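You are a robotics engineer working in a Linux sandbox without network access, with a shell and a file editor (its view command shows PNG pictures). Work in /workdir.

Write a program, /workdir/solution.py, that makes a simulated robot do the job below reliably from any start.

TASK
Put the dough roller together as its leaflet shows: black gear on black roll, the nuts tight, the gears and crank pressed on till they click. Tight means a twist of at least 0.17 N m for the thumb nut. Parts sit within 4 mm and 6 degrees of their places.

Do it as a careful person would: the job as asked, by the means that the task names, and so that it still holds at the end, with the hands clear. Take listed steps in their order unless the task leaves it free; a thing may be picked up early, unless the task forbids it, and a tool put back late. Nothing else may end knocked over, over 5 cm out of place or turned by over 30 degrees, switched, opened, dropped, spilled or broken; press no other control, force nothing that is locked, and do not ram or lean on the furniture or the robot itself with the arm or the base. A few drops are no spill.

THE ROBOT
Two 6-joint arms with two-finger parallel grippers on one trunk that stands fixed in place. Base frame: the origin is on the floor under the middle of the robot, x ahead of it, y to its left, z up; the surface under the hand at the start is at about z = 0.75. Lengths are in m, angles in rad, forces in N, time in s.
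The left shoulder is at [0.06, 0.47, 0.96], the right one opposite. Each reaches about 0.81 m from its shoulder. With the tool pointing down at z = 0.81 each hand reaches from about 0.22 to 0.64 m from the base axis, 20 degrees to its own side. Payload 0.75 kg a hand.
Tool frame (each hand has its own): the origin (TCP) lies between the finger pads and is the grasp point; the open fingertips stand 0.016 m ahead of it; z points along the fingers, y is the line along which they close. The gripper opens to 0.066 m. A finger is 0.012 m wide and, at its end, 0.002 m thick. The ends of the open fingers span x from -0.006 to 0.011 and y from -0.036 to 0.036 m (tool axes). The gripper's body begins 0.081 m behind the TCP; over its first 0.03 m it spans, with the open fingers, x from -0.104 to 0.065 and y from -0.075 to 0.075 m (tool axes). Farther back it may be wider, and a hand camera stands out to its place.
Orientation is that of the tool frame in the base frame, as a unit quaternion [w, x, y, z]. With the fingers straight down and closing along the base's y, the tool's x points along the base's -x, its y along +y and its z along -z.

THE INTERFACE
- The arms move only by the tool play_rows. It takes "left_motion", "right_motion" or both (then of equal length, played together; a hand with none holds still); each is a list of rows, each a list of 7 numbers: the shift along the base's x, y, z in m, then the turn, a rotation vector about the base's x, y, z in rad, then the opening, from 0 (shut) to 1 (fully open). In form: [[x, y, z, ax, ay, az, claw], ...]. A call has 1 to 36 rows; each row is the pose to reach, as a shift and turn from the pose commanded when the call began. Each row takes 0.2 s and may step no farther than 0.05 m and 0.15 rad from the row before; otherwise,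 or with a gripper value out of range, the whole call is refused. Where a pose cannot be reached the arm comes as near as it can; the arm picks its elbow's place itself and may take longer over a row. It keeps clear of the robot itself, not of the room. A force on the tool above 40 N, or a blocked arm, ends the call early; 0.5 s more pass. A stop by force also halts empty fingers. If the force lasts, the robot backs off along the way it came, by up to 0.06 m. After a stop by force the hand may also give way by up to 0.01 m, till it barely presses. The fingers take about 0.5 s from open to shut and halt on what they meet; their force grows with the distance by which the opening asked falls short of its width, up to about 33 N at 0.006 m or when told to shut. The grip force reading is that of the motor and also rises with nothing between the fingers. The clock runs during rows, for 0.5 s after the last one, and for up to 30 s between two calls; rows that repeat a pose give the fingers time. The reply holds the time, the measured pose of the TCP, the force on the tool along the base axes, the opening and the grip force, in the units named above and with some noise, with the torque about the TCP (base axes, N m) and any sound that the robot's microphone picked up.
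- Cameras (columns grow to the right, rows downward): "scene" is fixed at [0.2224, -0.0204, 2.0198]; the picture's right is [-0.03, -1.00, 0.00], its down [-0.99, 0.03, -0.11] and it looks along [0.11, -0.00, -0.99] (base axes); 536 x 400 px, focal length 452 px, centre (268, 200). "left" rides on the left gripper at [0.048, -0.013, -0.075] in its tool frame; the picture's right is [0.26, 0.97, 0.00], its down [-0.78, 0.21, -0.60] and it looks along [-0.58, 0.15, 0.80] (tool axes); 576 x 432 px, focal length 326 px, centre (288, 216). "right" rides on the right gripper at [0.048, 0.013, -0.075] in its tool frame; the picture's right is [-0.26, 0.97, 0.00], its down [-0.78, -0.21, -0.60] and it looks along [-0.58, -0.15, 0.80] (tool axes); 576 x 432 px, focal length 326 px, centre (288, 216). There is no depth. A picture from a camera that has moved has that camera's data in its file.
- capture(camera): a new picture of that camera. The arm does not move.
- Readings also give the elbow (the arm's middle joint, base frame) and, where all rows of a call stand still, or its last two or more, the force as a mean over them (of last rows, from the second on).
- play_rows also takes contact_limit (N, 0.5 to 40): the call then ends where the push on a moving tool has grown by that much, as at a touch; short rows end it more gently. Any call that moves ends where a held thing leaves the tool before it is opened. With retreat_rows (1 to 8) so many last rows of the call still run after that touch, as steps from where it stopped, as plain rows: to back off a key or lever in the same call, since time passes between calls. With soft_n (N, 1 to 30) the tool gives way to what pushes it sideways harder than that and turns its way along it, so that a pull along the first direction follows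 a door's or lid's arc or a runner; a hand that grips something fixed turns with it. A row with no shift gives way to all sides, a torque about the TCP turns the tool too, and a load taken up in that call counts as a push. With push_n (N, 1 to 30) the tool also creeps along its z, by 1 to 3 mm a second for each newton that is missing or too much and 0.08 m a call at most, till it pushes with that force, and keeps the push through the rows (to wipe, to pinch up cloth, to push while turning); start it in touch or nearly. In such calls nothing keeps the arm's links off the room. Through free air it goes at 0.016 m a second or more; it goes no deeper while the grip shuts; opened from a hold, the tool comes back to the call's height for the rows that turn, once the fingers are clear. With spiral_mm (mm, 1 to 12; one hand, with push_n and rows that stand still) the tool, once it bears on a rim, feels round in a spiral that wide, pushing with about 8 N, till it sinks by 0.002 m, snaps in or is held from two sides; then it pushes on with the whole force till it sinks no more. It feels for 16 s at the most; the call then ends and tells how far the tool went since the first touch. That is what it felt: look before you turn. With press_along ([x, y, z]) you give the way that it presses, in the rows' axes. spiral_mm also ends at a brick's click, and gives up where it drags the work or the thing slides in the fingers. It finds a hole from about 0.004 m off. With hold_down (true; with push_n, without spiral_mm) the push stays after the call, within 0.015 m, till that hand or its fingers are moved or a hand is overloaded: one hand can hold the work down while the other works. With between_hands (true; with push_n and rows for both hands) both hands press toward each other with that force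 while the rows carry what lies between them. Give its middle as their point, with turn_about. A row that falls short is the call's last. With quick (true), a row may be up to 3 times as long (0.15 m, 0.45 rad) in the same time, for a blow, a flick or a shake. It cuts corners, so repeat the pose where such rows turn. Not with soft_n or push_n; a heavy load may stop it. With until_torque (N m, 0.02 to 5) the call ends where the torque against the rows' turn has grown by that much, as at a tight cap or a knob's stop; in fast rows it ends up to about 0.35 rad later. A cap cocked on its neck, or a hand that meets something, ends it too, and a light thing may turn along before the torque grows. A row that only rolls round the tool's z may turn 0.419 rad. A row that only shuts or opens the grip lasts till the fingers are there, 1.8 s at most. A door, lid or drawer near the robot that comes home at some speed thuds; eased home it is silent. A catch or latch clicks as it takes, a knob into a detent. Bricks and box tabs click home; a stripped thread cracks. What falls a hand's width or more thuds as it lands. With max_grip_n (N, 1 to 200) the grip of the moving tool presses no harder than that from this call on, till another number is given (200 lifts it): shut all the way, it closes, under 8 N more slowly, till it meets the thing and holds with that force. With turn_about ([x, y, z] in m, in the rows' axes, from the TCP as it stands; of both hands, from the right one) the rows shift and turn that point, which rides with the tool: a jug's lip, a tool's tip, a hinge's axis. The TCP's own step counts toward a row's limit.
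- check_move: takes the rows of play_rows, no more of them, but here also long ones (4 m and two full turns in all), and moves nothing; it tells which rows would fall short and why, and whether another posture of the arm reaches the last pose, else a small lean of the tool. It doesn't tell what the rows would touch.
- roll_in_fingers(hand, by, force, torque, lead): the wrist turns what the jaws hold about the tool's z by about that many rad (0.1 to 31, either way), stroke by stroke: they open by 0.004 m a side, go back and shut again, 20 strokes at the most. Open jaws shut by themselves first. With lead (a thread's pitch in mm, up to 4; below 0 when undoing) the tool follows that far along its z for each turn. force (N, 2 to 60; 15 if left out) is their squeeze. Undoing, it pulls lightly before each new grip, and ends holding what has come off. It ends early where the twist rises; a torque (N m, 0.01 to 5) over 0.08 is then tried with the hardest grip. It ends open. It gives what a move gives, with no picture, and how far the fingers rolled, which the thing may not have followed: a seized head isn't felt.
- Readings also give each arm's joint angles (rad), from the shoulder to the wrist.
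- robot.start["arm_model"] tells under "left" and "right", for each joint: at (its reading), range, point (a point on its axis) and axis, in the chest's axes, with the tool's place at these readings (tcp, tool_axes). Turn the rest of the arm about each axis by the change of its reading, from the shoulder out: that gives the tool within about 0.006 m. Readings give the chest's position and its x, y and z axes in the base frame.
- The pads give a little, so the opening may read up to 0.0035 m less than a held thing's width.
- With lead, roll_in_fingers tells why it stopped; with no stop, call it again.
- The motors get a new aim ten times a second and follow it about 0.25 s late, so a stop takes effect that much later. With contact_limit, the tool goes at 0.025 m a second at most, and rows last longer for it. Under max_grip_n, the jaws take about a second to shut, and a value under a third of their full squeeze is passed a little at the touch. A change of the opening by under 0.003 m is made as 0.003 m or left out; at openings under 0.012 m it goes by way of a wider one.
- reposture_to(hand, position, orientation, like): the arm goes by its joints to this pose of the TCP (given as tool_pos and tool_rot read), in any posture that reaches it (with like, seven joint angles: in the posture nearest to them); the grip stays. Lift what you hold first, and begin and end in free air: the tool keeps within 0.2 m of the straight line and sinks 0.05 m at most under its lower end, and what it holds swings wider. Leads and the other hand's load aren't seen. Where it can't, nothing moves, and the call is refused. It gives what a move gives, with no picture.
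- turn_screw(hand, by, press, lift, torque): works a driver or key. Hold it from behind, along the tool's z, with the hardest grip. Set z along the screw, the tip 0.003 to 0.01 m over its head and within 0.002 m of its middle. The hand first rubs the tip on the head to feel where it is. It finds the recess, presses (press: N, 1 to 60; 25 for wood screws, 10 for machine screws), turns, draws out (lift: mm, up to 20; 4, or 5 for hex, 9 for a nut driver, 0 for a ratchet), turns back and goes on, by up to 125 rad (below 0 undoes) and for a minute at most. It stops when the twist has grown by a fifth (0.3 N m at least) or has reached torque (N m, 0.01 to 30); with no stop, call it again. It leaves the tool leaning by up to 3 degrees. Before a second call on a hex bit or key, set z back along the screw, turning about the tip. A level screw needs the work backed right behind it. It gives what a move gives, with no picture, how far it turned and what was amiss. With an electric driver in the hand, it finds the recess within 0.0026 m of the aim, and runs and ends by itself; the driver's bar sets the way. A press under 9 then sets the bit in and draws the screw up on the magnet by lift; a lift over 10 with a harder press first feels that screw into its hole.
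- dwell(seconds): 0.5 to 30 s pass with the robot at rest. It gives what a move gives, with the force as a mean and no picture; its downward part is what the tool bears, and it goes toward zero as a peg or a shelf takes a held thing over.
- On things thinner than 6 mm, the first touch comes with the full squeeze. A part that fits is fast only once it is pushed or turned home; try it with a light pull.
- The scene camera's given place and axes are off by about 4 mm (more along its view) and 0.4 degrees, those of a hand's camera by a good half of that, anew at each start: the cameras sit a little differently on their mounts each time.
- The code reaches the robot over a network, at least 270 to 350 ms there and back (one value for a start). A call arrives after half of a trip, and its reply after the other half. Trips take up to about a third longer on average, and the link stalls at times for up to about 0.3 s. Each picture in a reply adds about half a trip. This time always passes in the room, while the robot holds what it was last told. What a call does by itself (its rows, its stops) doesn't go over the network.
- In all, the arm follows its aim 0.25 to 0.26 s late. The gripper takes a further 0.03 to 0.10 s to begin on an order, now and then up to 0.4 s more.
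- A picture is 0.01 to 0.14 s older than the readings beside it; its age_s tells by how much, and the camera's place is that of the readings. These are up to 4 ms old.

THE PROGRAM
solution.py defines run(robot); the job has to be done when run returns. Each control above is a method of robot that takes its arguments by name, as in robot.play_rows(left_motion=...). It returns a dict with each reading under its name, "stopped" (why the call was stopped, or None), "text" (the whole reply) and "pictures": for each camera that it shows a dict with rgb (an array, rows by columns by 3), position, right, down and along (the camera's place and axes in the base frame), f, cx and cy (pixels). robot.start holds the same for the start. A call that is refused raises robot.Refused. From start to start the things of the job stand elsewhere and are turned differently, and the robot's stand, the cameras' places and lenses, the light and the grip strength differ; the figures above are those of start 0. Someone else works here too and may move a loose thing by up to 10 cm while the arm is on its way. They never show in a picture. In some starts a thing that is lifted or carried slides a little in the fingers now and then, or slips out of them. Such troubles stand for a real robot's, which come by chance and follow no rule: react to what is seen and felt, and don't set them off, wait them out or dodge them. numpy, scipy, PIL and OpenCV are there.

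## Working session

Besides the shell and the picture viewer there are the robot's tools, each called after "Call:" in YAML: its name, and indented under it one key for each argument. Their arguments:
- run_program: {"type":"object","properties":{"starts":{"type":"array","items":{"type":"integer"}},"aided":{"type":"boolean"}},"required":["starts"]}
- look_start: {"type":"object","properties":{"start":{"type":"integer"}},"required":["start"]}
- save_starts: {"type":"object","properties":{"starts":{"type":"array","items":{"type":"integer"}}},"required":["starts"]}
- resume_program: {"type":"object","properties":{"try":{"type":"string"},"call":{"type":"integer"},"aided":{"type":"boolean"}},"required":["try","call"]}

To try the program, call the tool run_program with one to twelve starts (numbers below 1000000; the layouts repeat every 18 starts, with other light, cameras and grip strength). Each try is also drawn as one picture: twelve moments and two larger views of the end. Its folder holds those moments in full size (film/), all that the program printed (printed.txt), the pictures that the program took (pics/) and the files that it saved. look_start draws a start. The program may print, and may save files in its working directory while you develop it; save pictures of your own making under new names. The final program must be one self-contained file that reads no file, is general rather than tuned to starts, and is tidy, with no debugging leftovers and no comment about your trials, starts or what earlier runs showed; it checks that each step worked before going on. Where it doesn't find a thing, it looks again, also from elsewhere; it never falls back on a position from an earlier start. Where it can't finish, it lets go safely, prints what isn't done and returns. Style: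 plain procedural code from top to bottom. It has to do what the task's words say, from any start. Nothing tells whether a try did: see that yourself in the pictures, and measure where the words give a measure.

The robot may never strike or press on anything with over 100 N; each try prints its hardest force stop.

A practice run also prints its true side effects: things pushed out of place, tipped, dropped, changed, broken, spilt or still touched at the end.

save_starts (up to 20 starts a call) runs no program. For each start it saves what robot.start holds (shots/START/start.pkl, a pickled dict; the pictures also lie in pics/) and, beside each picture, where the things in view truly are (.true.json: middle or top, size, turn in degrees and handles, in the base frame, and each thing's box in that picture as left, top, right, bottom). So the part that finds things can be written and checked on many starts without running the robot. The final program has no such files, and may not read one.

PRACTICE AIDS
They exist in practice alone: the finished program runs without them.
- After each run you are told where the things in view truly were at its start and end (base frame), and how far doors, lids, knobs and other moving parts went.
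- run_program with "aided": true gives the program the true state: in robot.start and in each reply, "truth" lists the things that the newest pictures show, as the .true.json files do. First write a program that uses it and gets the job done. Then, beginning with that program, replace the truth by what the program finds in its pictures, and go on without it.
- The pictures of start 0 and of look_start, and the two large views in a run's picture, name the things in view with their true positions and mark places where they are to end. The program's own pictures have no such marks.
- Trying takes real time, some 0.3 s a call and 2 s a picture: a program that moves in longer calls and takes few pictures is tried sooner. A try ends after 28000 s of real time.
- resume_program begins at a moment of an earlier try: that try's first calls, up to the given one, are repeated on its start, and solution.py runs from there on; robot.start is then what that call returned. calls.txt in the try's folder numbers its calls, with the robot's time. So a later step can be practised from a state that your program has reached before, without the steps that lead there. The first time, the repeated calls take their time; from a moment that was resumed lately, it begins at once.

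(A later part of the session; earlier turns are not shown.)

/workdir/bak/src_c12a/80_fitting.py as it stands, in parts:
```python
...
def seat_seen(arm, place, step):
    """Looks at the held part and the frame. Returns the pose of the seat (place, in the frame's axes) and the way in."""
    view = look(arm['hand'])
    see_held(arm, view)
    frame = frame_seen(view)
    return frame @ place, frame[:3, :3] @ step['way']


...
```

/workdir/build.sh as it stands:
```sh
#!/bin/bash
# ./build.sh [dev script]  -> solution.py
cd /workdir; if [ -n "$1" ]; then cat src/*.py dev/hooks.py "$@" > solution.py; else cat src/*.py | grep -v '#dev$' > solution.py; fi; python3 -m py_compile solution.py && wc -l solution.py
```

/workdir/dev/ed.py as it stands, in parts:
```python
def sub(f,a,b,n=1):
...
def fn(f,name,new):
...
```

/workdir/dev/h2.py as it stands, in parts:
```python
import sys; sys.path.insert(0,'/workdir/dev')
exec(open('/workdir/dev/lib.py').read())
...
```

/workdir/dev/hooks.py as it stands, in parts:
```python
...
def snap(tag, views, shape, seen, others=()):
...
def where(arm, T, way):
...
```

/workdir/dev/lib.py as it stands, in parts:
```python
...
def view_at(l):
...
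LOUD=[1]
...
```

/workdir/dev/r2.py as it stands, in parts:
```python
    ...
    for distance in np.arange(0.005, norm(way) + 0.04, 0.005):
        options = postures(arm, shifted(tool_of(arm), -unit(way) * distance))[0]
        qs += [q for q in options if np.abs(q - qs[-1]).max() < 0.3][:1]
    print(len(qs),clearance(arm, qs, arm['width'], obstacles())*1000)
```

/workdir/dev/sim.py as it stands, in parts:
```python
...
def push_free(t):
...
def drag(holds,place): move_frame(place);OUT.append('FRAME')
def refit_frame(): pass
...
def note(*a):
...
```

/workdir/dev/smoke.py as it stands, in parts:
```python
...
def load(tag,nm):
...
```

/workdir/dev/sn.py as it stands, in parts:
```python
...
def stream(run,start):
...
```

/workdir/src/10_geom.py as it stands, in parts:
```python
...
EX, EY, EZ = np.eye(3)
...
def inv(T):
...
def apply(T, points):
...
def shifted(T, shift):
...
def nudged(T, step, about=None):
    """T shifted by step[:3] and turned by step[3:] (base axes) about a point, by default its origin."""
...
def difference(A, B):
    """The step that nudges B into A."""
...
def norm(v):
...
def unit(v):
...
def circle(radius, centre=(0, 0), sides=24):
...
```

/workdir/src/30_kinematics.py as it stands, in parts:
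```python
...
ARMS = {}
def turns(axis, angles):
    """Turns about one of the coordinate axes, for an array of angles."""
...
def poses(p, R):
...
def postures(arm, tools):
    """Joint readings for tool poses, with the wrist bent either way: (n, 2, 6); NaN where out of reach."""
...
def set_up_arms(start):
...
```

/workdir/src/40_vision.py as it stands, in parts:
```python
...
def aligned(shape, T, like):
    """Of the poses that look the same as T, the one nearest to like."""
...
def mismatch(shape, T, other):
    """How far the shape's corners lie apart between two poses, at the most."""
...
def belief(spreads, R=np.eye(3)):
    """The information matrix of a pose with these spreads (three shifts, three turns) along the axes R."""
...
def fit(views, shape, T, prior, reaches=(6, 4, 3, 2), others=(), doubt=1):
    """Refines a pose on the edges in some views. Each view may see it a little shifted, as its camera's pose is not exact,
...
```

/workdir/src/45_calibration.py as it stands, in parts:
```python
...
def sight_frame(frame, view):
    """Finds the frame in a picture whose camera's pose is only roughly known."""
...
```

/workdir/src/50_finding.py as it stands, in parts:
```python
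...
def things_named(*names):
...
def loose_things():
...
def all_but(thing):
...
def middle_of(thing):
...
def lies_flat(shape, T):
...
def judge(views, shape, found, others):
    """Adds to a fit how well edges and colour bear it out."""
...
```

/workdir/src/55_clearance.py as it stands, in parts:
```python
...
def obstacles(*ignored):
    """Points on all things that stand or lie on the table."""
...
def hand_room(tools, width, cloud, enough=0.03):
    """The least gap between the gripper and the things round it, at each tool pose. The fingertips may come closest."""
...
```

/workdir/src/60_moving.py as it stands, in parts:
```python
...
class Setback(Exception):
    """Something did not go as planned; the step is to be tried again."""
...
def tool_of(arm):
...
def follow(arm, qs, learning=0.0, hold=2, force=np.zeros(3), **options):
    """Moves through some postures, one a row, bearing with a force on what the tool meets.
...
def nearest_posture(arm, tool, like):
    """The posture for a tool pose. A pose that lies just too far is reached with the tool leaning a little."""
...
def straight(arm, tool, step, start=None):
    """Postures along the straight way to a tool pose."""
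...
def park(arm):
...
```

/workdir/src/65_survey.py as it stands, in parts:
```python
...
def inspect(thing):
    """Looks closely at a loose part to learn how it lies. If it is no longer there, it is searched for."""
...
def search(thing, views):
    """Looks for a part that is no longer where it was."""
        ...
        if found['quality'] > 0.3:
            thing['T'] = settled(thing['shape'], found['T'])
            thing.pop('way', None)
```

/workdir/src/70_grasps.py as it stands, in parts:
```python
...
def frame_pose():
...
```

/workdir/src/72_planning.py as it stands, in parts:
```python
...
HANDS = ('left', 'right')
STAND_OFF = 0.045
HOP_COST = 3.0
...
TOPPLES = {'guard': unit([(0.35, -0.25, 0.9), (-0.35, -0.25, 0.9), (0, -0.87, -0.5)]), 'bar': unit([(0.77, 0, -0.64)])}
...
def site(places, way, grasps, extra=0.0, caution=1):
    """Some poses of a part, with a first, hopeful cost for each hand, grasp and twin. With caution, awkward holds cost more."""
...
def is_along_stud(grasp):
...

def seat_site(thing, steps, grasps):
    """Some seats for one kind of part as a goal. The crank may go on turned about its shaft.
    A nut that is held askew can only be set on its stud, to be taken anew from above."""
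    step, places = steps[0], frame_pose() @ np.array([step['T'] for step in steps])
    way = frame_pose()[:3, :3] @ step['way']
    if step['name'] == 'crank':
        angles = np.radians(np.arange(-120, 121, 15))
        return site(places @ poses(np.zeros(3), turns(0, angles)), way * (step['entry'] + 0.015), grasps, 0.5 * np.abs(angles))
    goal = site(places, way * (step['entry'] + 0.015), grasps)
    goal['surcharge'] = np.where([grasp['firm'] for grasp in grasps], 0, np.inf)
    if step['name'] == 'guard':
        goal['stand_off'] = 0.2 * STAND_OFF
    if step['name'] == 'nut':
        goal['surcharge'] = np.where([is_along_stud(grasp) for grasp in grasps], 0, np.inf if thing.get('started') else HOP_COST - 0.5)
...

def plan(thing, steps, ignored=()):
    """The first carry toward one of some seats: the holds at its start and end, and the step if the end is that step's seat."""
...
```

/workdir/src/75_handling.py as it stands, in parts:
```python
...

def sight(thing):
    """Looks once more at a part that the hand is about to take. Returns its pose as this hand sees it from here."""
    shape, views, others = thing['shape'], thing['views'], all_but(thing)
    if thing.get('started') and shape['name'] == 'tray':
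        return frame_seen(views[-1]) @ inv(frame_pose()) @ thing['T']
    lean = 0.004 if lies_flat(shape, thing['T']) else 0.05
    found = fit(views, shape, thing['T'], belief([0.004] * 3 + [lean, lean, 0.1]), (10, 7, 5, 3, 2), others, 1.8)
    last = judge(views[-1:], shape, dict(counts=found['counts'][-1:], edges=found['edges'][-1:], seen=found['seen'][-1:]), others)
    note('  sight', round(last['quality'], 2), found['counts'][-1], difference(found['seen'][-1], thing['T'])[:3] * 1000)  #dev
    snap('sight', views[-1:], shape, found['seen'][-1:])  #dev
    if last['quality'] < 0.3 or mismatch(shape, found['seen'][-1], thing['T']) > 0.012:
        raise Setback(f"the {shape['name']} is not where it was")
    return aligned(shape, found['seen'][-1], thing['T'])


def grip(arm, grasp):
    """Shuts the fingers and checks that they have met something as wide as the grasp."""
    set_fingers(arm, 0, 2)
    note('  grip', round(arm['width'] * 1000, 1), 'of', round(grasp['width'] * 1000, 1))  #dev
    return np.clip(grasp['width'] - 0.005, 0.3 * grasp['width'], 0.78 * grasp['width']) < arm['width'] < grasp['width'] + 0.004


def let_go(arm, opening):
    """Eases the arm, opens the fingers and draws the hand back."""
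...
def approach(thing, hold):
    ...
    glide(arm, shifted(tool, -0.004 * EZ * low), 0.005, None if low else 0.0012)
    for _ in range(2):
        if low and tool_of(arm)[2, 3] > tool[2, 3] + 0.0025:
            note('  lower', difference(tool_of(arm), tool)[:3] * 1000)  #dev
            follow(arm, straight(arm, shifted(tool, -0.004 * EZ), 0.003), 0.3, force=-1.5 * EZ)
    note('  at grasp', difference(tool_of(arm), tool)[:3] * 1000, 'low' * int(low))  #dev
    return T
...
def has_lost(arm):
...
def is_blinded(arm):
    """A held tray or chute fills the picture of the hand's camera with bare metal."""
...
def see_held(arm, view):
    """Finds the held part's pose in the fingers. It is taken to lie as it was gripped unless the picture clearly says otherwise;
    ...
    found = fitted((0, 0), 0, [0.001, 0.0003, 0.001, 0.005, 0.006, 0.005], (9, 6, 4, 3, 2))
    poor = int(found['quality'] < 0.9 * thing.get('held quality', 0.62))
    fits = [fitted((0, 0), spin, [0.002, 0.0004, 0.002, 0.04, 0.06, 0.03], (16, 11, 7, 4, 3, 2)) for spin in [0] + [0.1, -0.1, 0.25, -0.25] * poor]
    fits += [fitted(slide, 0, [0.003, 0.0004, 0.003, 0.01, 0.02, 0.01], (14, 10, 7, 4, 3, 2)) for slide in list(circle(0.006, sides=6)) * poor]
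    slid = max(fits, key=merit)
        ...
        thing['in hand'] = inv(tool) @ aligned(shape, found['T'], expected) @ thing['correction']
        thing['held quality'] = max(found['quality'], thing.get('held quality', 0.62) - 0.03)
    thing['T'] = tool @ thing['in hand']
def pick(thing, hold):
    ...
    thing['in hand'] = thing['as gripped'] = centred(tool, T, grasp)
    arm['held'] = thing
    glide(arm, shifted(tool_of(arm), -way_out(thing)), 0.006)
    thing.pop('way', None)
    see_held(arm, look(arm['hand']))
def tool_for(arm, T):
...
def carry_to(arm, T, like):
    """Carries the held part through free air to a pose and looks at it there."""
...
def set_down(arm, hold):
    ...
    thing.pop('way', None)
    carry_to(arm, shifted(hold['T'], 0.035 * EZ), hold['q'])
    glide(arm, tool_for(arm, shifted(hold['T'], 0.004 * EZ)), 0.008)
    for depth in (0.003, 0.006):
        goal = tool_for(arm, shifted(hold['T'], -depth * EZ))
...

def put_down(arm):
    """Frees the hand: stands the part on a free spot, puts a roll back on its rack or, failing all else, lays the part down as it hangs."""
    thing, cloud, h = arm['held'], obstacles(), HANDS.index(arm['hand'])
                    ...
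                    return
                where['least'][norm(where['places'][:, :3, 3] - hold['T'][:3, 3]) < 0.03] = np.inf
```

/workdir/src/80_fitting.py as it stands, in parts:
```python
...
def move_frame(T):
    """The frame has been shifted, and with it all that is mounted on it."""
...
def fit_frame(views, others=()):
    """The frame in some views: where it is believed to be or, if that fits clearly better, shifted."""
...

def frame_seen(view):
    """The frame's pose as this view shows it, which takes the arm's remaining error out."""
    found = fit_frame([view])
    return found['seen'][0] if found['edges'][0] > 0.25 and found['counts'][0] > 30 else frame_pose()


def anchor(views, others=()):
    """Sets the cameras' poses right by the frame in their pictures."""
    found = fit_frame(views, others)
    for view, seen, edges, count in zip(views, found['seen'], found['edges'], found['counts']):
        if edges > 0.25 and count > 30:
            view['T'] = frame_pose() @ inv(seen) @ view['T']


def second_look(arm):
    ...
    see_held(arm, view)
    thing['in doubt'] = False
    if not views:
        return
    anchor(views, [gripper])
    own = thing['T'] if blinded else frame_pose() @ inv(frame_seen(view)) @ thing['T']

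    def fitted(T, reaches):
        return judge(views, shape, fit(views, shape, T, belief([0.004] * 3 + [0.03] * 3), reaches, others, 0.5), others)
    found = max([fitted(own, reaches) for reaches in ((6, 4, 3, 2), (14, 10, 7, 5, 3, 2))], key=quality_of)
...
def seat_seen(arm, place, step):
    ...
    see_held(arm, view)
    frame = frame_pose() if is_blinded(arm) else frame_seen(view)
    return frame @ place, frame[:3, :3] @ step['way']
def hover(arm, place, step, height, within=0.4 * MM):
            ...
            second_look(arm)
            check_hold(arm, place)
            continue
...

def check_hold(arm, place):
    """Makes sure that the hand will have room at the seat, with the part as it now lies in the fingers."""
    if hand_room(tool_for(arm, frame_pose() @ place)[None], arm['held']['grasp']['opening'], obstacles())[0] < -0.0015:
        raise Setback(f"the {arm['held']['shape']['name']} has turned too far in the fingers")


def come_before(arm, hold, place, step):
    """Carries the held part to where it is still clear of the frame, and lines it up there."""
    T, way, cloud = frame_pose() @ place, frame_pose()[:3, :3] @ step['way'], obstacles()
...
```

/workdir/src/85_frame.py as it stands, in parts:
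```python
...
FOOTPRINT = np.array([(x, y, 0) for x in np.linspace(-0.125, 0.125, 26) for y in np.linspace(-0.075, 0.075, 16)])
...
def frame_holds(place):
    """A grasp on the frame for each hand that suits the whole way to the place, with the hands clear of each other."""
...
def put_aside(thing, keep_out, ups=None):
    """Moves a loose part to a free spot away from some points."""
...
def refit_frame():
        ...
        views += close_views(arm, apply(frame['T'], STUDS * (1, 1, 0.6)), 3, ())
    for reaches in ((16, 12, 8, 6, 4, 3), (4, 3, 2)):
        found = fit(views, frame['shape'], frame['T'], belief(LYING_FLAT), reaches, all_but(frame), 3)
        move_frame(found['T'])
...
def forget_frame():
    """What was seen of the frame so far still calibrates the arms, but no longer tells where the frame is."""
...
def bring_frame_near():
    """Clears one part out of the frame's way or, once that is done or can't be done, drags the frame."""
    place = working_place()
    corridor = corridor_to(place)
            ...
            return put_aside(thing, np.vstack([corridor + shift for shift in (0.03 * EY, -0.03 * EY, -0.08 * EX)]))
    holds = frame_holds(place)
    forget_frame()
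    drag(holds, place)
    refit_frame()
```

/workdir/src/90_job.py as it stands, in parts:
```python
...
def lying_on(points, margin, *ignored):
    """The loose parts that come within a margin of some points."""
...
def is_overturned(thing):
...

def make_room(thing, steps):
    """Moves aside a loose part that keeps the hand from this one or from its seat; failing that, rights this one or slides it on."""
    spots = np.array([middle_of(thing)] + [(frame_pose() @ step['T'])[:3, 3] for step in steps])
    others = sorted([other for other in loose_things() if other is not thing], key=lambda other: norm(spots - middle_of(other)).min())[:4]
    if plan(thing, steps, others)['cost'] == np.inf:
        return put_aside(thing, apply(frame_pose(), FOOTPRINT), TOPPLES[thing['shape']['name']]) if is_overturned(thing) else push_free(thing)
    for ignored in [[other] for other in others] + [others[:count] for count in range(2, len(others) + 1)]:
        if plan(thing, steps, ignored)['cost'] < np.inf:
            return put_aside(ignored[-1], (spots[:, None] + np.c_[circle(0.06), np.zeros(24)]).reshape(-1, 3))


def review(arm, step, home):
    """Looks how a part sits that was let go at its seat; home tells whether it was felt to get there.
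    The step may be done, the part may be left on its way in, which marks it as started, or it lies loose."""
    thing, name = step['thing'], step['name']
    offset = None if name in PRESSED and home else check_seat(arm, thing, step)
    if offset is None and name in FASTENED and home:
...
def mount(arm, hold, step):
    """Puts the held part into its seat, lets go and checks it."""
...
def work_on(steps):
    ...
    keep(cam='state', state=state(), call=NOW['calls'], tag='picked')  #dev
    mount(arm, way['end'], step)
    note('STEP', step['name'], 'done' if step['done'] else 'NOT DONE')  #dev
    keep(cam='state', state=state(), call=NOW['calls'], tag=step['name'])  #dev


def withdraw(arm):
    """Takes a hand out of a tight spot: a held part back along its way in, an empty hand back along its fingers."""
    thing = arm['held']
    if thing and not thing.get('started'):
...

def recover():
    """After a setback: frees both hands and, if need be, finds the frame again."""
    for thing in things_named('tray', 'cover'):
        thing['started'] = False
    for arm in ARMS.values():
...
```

```bash
cd /workdir && cat > /tmp/e1.py <<'E'
import sys;sys.path.insert(0,'/workdir/dev')
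from ed import *
# 1
sub('85',"""    for reaches in ((16, 12, 8, 6, 4, 3), (4, 3, 2)):
""","""    shifts = [difference(view['T'] @ sighting['in_camera'], frame['T']) for view in views for sighting in sight_frame(frame, view)]
    if not shifts:
        frame['lost'] = True
        raise Setback('the frame is not where it was')
    move_frame(nudged(frame['T'], np.median(shifts, 0)))
    for reaches in ((8, 6, 4, 3), (4, 3, 2)):
""")
# 2
sub('85','''    """Clears one part out of the frame's way or, once that is done or can't be done, drags the frame."""''',
'''    """Clears one part out of the frame's way or, once that is done or can't be done, drags the frame.
    Parts that lie against it may come along, so they are looked at afterwards."""''')
sub('85',"""    holds = frame_holds(place)
    forget_frame()
    drag(holds, place)
    refit_frame()
""","""    holds, riders = frame_holds(place), lying_on(corridor[:, :2], 0.008)
    forget_frame()
    drag(holds, place)
    refit_frame()
    for thing in riders:
        inspect(thing)
""")
# 3
fn('90','make_room','''
def make_room(thing, steps):
    """Moves aside a loose part that keeps the hand from this one or from its seat; failing that, rights this one or slides it on."""
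    spots, moved = [middle_of(thing)] + [(frame_pose() @ step['T'])[:3, 3] for step in steps], thing.setdefault('moved for it', [])
    others = [other for other in loose_things() if other is not thing and moved.count(id(other)) < 2]
    others = sorted(others, key=lambda other: norm(spots - middle_of(other)).min())[:4]
    if plan(thing, steps, others)['cost'] == np.inf:
        return put_aside(thing, apply(frame_pose(), FOOTPRINT), TOPPLES[thing['shape']['name']]) if is_overturned(thing) else push_free(thing)
    for ignored in [[other] for other in others] + [others[:count] for count in range(2, len(others) + 1)]:
        way = plan(thing, steps, ignored)
        if way['cost'] < np.inf:
            moved.append(id(ignored[-1]))
            spots = np.array(spots + [middle_of(ignored[-1]), apply(way['end']['T'], thing['shape']['middle'])])
            disc = np.vstack([circle(radius) for radius in (0.01, 0.035, 0.06)])
            return put_aside(ignored[-1], (spots[:, None] + np.c_[disc, np.zeros(len(disc))]).reshape(-1, 3))
''')
# 4
fn('80','check_hold','''
def check_hold(arm, place):
    """Makes sure that the hand will have room at the seat, with the part as it now lies in the fingers. Each time it asks for less."""
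    thing = arm['held']
    if hand_room(tool_for(arm, frame_pose() @ place)[None], thing['grasp']['opening'], obstacles())[0] < -0.0015 * (1 + thing.get('cramped', 0)):
        thing['cramped'] = thing.get('cramped', 0) + 1
        raise Setback(f"the {thing['shape']['name']} has turned too far in the fingers")
''')
sub('90',"""    mount(arm, way['end'], step)
""","""    try:
        mount(arm, way['end'], step)
    except Setback:
        if arm['held']:
            thing['grasp']['cost'] += 0.5
            thing['tolls'] = thing.get('tolls', 0) + 1.5 * (np.array(HANDS) == arm['hand'])[:, None]
        raise
""")
fn('72','seat_site','''
def seat_site(thing, steps, grasps):
    """Some seats for one kind of part as a goal. A hand that has failed there pays a toll. The crank may go on turned about its shaft.
    A nut that is held askew can only be set on its stud, to be taken anew from above."""
    step, places = steps[0], frame_pose() @ np.array([step['T'] for step in steps])
    angles = np.radians(np.arange(-120, 121, 15)) if step['name'] == 'crank' else np.zeros(1)
    way = frame_pose()[:3, :3] @ step['way'] * (step['entry'] + 0.015)
    goal = site(places @ poses(np.zeros(3), turns(0, angles)), way, grasps, 0.5 * np.abs(angles))
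    surcharge = np.where([grasp['firm'] for grasp in grasps], 0, np.inf)
    if step['name'] == 'nut':
        surcharge = np.where([is_along_stud(grasp) for grasp in grasps], 0, np.inf if thing.get('started') else HOP_COST - 0.5)
    return dict(goal, surcharge=surcharge + thing.get('tolls', 0), stand_off=STAND_OFF * (0.2 if step['name'] == 'guard' else 1))
''')
# 5
fn('80','frame_seen','''
def frame_seen(view):
    """The frame's pose as this view shows it, which takes the arm's remaining error out.
    If the part in that hand hides the frame, the other hand's camera has to help from here on."""
    thing = view['arm']['held']
    if not (thing and thing['hides frame']):
        found = fit_frame([view])
        if found['edges'][0] > 0.25 and found['counts'][0] > 30:
            return found['seen'][0]
        if thing:
            thing.update({'hides frame': True, 'in doubt': True})
    return frame_pose()
''')
sub('80',"""    thing['in doubt'] = False
    if not views:
        return
    anchor(views, [gripper])
    own = thing['T'] if blinded else frame_pose() @ inv(frame_seen(view)) @ thing['T']
""","""    if not views:
        thing['in doubt'] = False
        return
    anchor(views, [gripper])
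    own = inv(frame_seen(view)) @ thing['T']
    own, thing['in doubt'] = frame_pose() @ own, False
""")
sub('80',"frame = frame_pose() if is_blinded(arm) else frame_seen(view)","frame = frame_seen(view)")
sub('75',"""    arm['held'] = thing
    glide""","""    arm['held'] = thing
    thing['hides frame'] = is_blinded(arm)
    glide""")
# 6
sub('90',"""            options = postures(arm, shifted(tool_of(arm), -unit(way) * distance))[0]
            qs += [q for q in options if np.abs(q - qs[-1]).max() < 0.3][:1]
""","""            try:
                qs.append(nearest_posture(arm, shifted(tool_of(arm), -unit(way) * distance), qs[-1]))
            except Setback:
                break
""")
sub('75',"""    thing.pop('way', None)
    carry_to(arm, shifted(hold['T'], 0.035 * EZ), hold['q'])
""","""    carry_to(arm, shifted(hold['T'], 0.035 * EZ), hold['q'])
    thing.pop('way', None)
""")
sub('75',"""def put_down(arm):
""",'''def lay_down(arm):
    """Lowers the held part where it is, till it meets something, and lets go."""
    for _ in range(50):
        goal = shifted(tool_of(arm), -0.008 * EZ)
        follow(arm, straight(arm, goal, 0.003), hold=1)
        if tool_of(arm)[2, 3] > goal[2, 3] + 0.005:
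            break
    arm['held'].pop('way', None)
    let_go(arm, arm['held']['grasp']['opening'])


def put_down(arm):
''')
sub('75',"""< 0.03] = np.inf
""","""< 0.03] = np.inf
    thing['stuck'] = thing.get('stuck', 0) + 1
    if thing['stuck'] > 1:
        lay_down(arm)
""")
# 7
fn('75','sight','''
def sight(thing):
    """Looks once more at a part that the hand is about to take. Returns its pose as this hand sees it from here."""
    shape, views, others = thing['shape'], thing['views'], all_but(thing)
    if thing.get('started') and shape['name'] == 'tray':
        return frame_seen(views[-1]) @ inv(frame_pose()) @ thing['T']
    lean = 0.004 if lies_flat(shape, thing['T']) else 0.05

    def fitted(shift):
        found = fit(views, shape, shifted(thing['T'], shift), belief([0.004] * 3 + [lean, lean, 0.1]), (10, 7, 5, 3, 2), others, 1.8)
        return judge(views[-1:], shape, {key: found[key][-1:] for key in ('counts', 'edges', 'seen')}, others)
    last = fitted(np.zeros(3))
    if last['quality'] < 0.5:
        other = max([fitted(shift) for shift in np.vstack([np.eye(3), -np.eye(3)]) * 0.003], key=quality_of)
        last = other if other['quality'] > last['quality'] + 0.08 else last
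    note('  sight', round(last['quality'], 2), last['counts'][0], difference(last['seen'][0], thing['T'])[:3] * 1000)  #dev
    snap('sight', views[-1:], shape, last['seen'])  #dev
    if last['quality'] < 0.3 or mismatch(shape, last['seen'][0], thing['T']) > 0.012:
        raise Setback(f"the {shape['name']} is not where it was")
    return aligned(shape, last['seen'][0], thing['T'])
''')
# 8
sub('75',"""    fits = [fitted((0, 0), spin, [0.002, 0.0004, 0.002, 0.04, 0.06, 0.03], (16, 11, 7, 4, 3, 2)) for spin in [0] + [0.1, -0.1, 0.25, -0.25] * poor]
""","""    spins = [0] + [0.1, -0.1, 0.25, -0.25] * poor + [0.4, -0.4, 0.55, -0.55, 0.75, -0.75] * int(found['quality'] < 0.7 * usual)
    fits = [fitted((0, 0), spin, [0.002, 0.0004, 0.002, 0.04, 0.06, 0.03], (16, 11, 7, 4, 3, 2)) for spin in spins]
""")
sub('75',"""    poor = int(found['quality'] < 0.9 * thing.get('held quality', 0.62))
""","""    usual = thing.get('held quality', 0.62)
    poor = int(found['quality'] < 0.9 * usual)
""")
sub('75',"max(found['quality'], thing.get('held quality', 0.62) - 0.03)","max(found['quality'], usual - 0.03)")
E
python3 /tmp/e1.py && python3 dev/lint.py; grep -n "frame_seen" src/*.py; grep -n "def make_view" -A22 src/40_vision.py
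```

```text
unused local axis in prism
unused local axis in mirrored
unused local v in make_shape
unused local M in postures
unused local s in postures
unused local tool in finger_poses
unused local width in finger_poses
unused local P in arm_balls
unused local shares in arm_balls
unused local shape in fit
unused local others in fit
unused local thing in sightings_of
unused local least in sightings_of
unused local names in things_named
unused local thing in all_but
unused local axis in resting_turns
unused local yaws in resting_turns
unused local around in best_views
unused local others in judge
unused local width in hand_points
unused local shares in hand_points
unused local origin in play
unused local axis in spin
unused local others in close_views
unused local cloud in cheapest_way
unused local placed in reach_to
unused local points in is_open
unused local thing in turn_left
unused local A in between_poses
unused local B in between_poses
unused local stops in drag
unused local before in forget_frame
unused local name in truths
unused local way in where
unused ['FORCE_SECOND', 'SNAPS', 'TRUTH', 'across_x', 'pic', 'run', 'truths']
src/75_handling.py:9:        return frame_seen(views[-1]) @ inv(frame_pose()) @ thing['T']
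src/80_fitting.py:35:def frame_seen(view):
src/80_fitting.py:71:    own = inv(frame_seen(view)) @ thing['T']
src/80_fitting.py:102:    frame = frame_seen(view)
src/85_frame.py:75:        tool = frame_seen(look(arm['hand'])) @ on_frame
66:def make_view(camera, picture):
67-    """A picture with its colour cast taken out, and where it was taken from."""
68-    arm = ARMS.get(camera)
69-    view = dict(arm=arm, f=picture['f'], centre=np.array([picture['cx'], picture['cy']]) - 0.5, given=camera_as_given(picture),
70-                size=np.array(picture['rgb'].shape[:2]), spread=(1.5 * MM, 0.0015), blur=1.0)
71-    if arm:
72-        view.update(width=arm['width'], spread=(0.7 * MM, 0.003))
73-    view['joints'] = {hand: ARMS[hand]['q'] for hand in ARMS}
74-    place_view(view)
75-    rgb = picture['rgb'].astype(np.float32) + 8
76-    logs = np.log(cv2.blur(rgb, (4, 4))[::4, ::4][view['free'][::4, ::4] > 0])
77-    tints, cast = logs - logs.mean(1, keepdims=True), CASTS.get(camera, np.zeros(3))
78-    for window in (0.12, 0.07) if camera in CASTS else (0.25, 0.12, 0.07):
79-        grey = (norm(tints - cast) < window) & (logs.mean(1) > 4.2)
80-        cast = np.median(tints[grey], 0) if grey.sum() > 200 else cast
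81-    CASTS.setdefault(camera, cast)
82-    view['image'] = np.clip(cv2.GaussianBlur(np.sqrt(rgb / np.exp(cast)) * 15, (0, 0), 0.7) + 0.5, 0, 255).astype(np.uint8)
83-    view['level'] = np.exp(np.percentile(logs.mean(1), 65))
84-    return view
85-
86-
87-def arm_balls(arm, q):
88-    """Balls that roughly fill the arm and its gripper."""
```

```bash
cd /workdir && cat > dev/h3.py <<'E'
import sys; sys.path.insert(0,'/workdir/dev')
exec(open('/workdir/dev/lib.py').read())
set_up_arms(pickle.load(open('/workdir/shots/0/start.pkl','rb')))
LOUD[0]=0
for a in sys.argv[1:]:
  run,start=map(int,a.split(':'));n=0
  for l in stream(run,start):
    if l.get('where') and l['cam'] in HANDS and any(l['state']['held'][l['cam']]):
        view=view_at(l);arm=ARMS[l['cam']];thing=arm['held'];view['arm']=arm
        if is_blinded(arm) or has_lost(arm): continue
        before=thing['as gripped'];q=thing.get('held quality',0.62)
        see_held(arm,view);n+=1
        d=difference(thing['as gripped'],before)
        if norm(d[3:])>0.2: print(a,l['call'],thing['shape']['name'],round(q,2),round(thing.get('held quality',0),2),d*[1000,1000,1000,57,57,57])
  print(a,n,flush=True)
E
(python3 dev/h3.py 36:1008 36:1014 36:1016 36:1017 36:1019 36:1020 33:64 33:65 > /tmp/h3a.txt 2>&1 &) ; python3 dev/h3.py 36:1022 36:1023 36:1024 36:1025 36:1038 36:1056 33:81 33:67; sleep 20; cat /tmp/h3a.txt
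```

```text
36:1022 693 bar 0.53 0.5 [ 3.22  0.41 -2.5  -0.42 14.01  0.19]
36:1022 1555 guard 0.73 0.74 [ -1.58   0.99  -5.34   4.21 -12.73  -2.1 ]
36:1022 1622 guard 0.7 0.8 [ 0.72 -0.6  -6.72 -4.75 11.95 -1.17]
36:1022 1788 guard 0.71 0.78 [-0.04 -0.54 -6.53 -4.85 11.23 -1.06]
36:1022 1866 guard 0.71 0.76 [-0.5  -0.28 -6.52 -4.65 10.77 -0.54]
36:1022 1987 guard 0.75 0.74 [ -1.85   1.39  -4.41   3.82 -10.41  -2.75]
36:1022 134
36:1023 72
36:1024 346 block 0.62 0.76 [ 3.61  0.11 -4.8   0.24 20.84  0.01]
36:1024 348 block 0.59 0.73 [ 5.14 -0.03 -5.27 -0.15 25.8  -0.05]
36:1024 356 block 0.56 0.78 [ 5.76 -0.12 -5.17 -0.13 27.03  0.07]
36:1024 517 block 0.35 0.42 [ 10.66   0.98 -18.84  -0.25  44.68   3.95]
36:1024 524 block 0.35 0.41 [  7.89   1.41 -15.36  -1.48  48.68   2.6 ]
36:1024 525 block 0.35 0.41 [  7.97   1.42 -15.46  -1.5   48.65   2.6 ]
36:1024 535 block 0.35 0.4 [  7.1    1.43 -14.88  -1.55  46.01   2.64]
36:1024 555 block 0.35 0.39 [ 10.9    1.57 -19.19  -1.1   44.71   3.03]
36:1024 559 block 0.35 0.56 [  8.2    1.44 -16.16  -1.26  48.81   3.06]
36:1024 113
36:1025 4
36:1038 82
36:1056 72
33:81 83
33:67 91
36:1008 81
36:1014 84
36:1016 708 nut 0.64 0.61 [ 1.69 -0.23 -1.76  1.51 15.19 -0.27]
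36:1016 96
36:1017 77
36:1019 1254 guard 0.78 0.76 [ 0.12  0.03 -3.5  -6.3  14.38 -1.46]
36:1019 83
36:1020 83
33:64 81
33:65 81
```

```bash
cd /workdir && python3 - <<'E'
import sys;sys.path.insert(0,'/workdir/dev')
from ed import *
sub('90',"""    recover()
    for arm in ARMS.values():
        park(arm)
""","""    for _ in range(2):
        recover()
    for arm in ARMS.values():
        park(arm)
""")
E
grep -n "sight\|SETBACK\|inspect white" runs/036_start1008/trace.txt | grep -B3 -A1 "not where" | cut -c1-200 | head -40; cat dev/full.py; ./build.sh dev/full.py && python3 dev/smoke.py 2>&1 | tail -5
```

```text
515:[1127 2322s cpu103 p212] inspect white gear 0.19 at [ 444. -409.  777.] up [ 0.04 -0.16  0.99] err [ -3. -66.   5.] tilt 112
517:[1139 2350s cpu105 p218] inspect white gear 0.62 at [ 445. -342.  770.] up [-0.37 -0.16  0.92] err [-2.  1. -2.] tilt 112
519:[1142 2362s cpu105 p219]   sight 0.25 186 [-0.32  2.39 -2.16]
520:[1142 2362s cpu105 p219] SETBACK the white gear is not where it was
521:[1146 2368s cpu106 p221] inspect white gear 0.52 at [ 445. -340.  769.] up [-0.38 -0.09  0.92] err [-2.  3. -3.] tilt 112
522:[1148 2374s cpu107 p222] inspect white gear 0.53 at [ 445. -341.  770.] up [-0.38  0.12  0.92] err [-2.  2. -2.] tilt 112
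524:[1150 2382s cpu107 p223]   sight 0.27 180 [-1.2   1.79 -2.51]
525:[1150 2382s cpu107 p223] SETBACK the white gear is not where it was
526:[1154 2393s cpu108 p225] inspect white gear 0.64 at [ 445. -342.  770.] up [-0.37  0.35  0.86] err [-2.  1. -2.] tilt 112
528:[1156 2399s cpu108 p226]   sight 0.45 174 [-0.35  1.83 -4.82]
529:[1158 2402s cpu108 p227]   sight 0.24 193 [-1.3   3.32 -2.15]
530:[1158 2402s cpu108 p227] SETBACK the white gear is not where it was
531:[1162 2412s cpu109 p229] inspect white gear 0.59 at [ 445. -342.  769.] up [-0.36  0.    0.93] err [-2.  1. -3.] tilt 112
532:[1164 2416s cpu109 p230] inspect white gear 0.57 at [ 446. -342.  770.] up [-0.36 -0.01  0.93] err [-1.  1. -2.] tilt 112
534:[1166 2425s cpu110 p231]   sight 0.42 180 [-0.82  1.76 -5.01]
535:[1168 2427s cpu110 p232]   sight 0.26 190 [-1.63  2.7  -1.93]
536:[1168 2427s cpu110 p232] SETBACK the white gear is not where it was
537:[1172 2437s cpu111 p234] inspect white gear 0.49 at [ 445. -341.  769.] up [-0.37  0.04  0.93] err [-2.  2. -3.] tilt 112
def experiment(robot):
    if 'BLOB' not in globals(): get_ready()
    for name in dict.fromkeys(step['name'] for step in STEPS):
        steps = [step for step in STEPS if step['name'] == name]
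        if not keep_trying(lambda: work_on([step for step in steps if not step['done']]), lambda: all(step['done'] for step in steps) or NOW['clock'] > 4700, 14 + 3 * len(steps)):
            note('GIVEN UP', name)
            if name in ('block', 'idler roll', 'drive roll', 'bar') or any(arm['held'] for arm in ARMS.values()): break
    for arm in ARMS.values(): park(arm)
    print('not done', [step['name'] for step in STEPS if not step['done']], round(NOW['clock']))
3072 solution.py
  down 0.006 [-0.06  0.02 -0.08]
[[-0.5  -0.36 -0.79  0.65]
 [ 0.87 -0.21 -0.45  0.18]
 [ 0.   -0.91  0.42  0.75]
 [ 0.    0.    0.    1.  ]]
```

```bash
cd /workdir && cat > dev/h4.py <<'E'
import sys; sys.path.insert(0,'/workdir/dev')
exec(open('/workdir/dev/lib.py').read())
set_up_arms(pickle.load(open('/workdir/shots/0/start.pkl','rb')))
V=[]
for l in stream(36,1008):
    if l.get('where') and l['cam'] in HANDS and 1130<=l['call']<=1190:
        view=view_at(l);view['arm']=ARMS[l['cam']]
        if 'approach' in l['where']:
            th=things_named('white gear')[0];th['views']=V[-3:]+[view]
            print(l['call'],end=' ')
            try: T=sight(th)
            except Setback as e: print(e)
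        V.append(view)
E
python3 dev/h4.py; grep -n "SETBACK\|STEP white\|inspect white\|PLAN white\|grip " runs/036_start1008/trace.txt | sed -n '/white/,$p' | head -30 | cut -c1-200
```

```text
1142   sight 0.42 180 [ 0.33  2.   -5.15]
1150   sight 0.45 178 [-0.52  1.31 -5.14]
1156   sight 0.48 166 [-0.4   2.41 -5.12]
1158   sight 0.4 183 [-0.42  2.82 -5.04]
1166   sight 0.42 180 [-0.82  1.76 -5.01]
1168   sight 0.46 179 [-1.09  2.2  -4.91]
1176   sight 0.66 146 [ 0.11  0.13 -0.09]
1178   sight 0.65 129 [-0.04  0.43  0.12]
515:[1127 2322s cpu103 p212] inspect white gear 0.19 at [ 444. -409.  777.] up [ 0.04 -0.16  0.99] err [ -3. -66.   5.] tilt 112
517:[1139 2350s cpu105 p218] inspect white gear 0.62 at [ 445. -342.  770.] up [-0.37 -0.16  0.92] err [-2.  1. -2.] tilt 112
518:[1139 2350s cpu105 p218] PLAN white gear 0.8 right [20.3  0.   0. ] [-0.09  0.59 -0.8 ] [ 0.84  0.23 -0.48] [ 87.  -15.5]
520:[1142 2362s cpu105 p219] SETBACK the white gear is not where it was
521:[1146 2368s cpu106 p221] inspect white gear 0.52 at [ 445. -340.  769.] up [-0.38 -0.09  0.92] err [-2.  3. -3.] tilt 112
522:[1148 2374s cpu107 p222] inspect white gear 0.53 at [ 445. -341.  770.] up [-0.38  0.12  0.92] err [-2.  2. -2.] tilt 112
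523:[1148 2374s cpu107 p222] PLAN white gear 0.8 right [20.3  0.   0. ] [-0.06  0.61 -0.79] [ 0.84  0.23 -0.48] [ 87.  -15.5]
525:[1150 2382s cpu107 p223] SETBACK the white gear is not where it was
526:[1154 2393s cpu108 p225] inspect white gear 0.64 at [ 445. -342.  770.] up [-0.37  0.35  0.86] err [-2.  1. -2.] tilt 112
527:[1154 2393s cpu108 p225] PLAN white gear 0.8 right [20.3  0.   0. ] [-0.06  0.6  -0.8 ] [ 0.84  0.23 -0.48] [ 87.  -15.5]
530:[1158 2402s cpu108 p227] SETBACK the white gear is not where it was
531:[1162 2412s cpu109 p229] inspect white gear 0.59 at [ 445. -342.  769.] up [-0.36  0.    0.93] err [-2.  1. -3.] tilt 112
532:[1164 2416s cpu109 p230] inspect white gear 0.57 at [ 446. -342.  770.] up [-0.36 -0.01  0.93] err [-1.  1. -2.] tilt 112
533:[1164 2416s cpu110 p230] PLAN white gear 0.8 right [20.3  0.   0. ] [-0.19  0.56 -0.81] [ 0.84  0.23 -0.48] [ 87.  -15.5]
536:[1168 2427s cpu110 p232] SETBACK the white gear is not where it was
537:[1172 2437s cpu111 p234] inspect white gear 0.49 at [ 445. -341.  769.] up [-0.37  0.04  0.93] err [-2.  2. -3.] tilt 112
538:[1174 2444s cpu111 p235] inspect white gear 0.53 at [ 445. -341.  769.] up [-0.36  0.05  0.93] err [-2.  2. -3.] tilt 112
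539:[1174 2444s cpu111 p235] PLAN white gear 0.9 right [20.3  0.   0. ] [-0.13  0.58 -0.81] [ 0.84  0.23 -0.48] [ 87.  -15.5]
544:[1182 2457s cpu112 p237]   grip 18.6 of 20.7
570:[1219 2535s cpu113 p241] STEP white gear done
577:[1233 2564s cpu116 p245]   grip 45.8 of 47.2
588:[1254 2605s cpu117 p251]   grip 10.9 of 11.4
610:[1333 2752s cpu122 p261]   grip 18.2 of 19.2
645:[1391 2887s cpu125 p270]   grip 58.2 of 60.8
657:[1421 2956s cpu128 p277]   grip 59.2 of 60.8
689:[1473 3060s cpu133 p292]   grip 2.2 of 2.5
```

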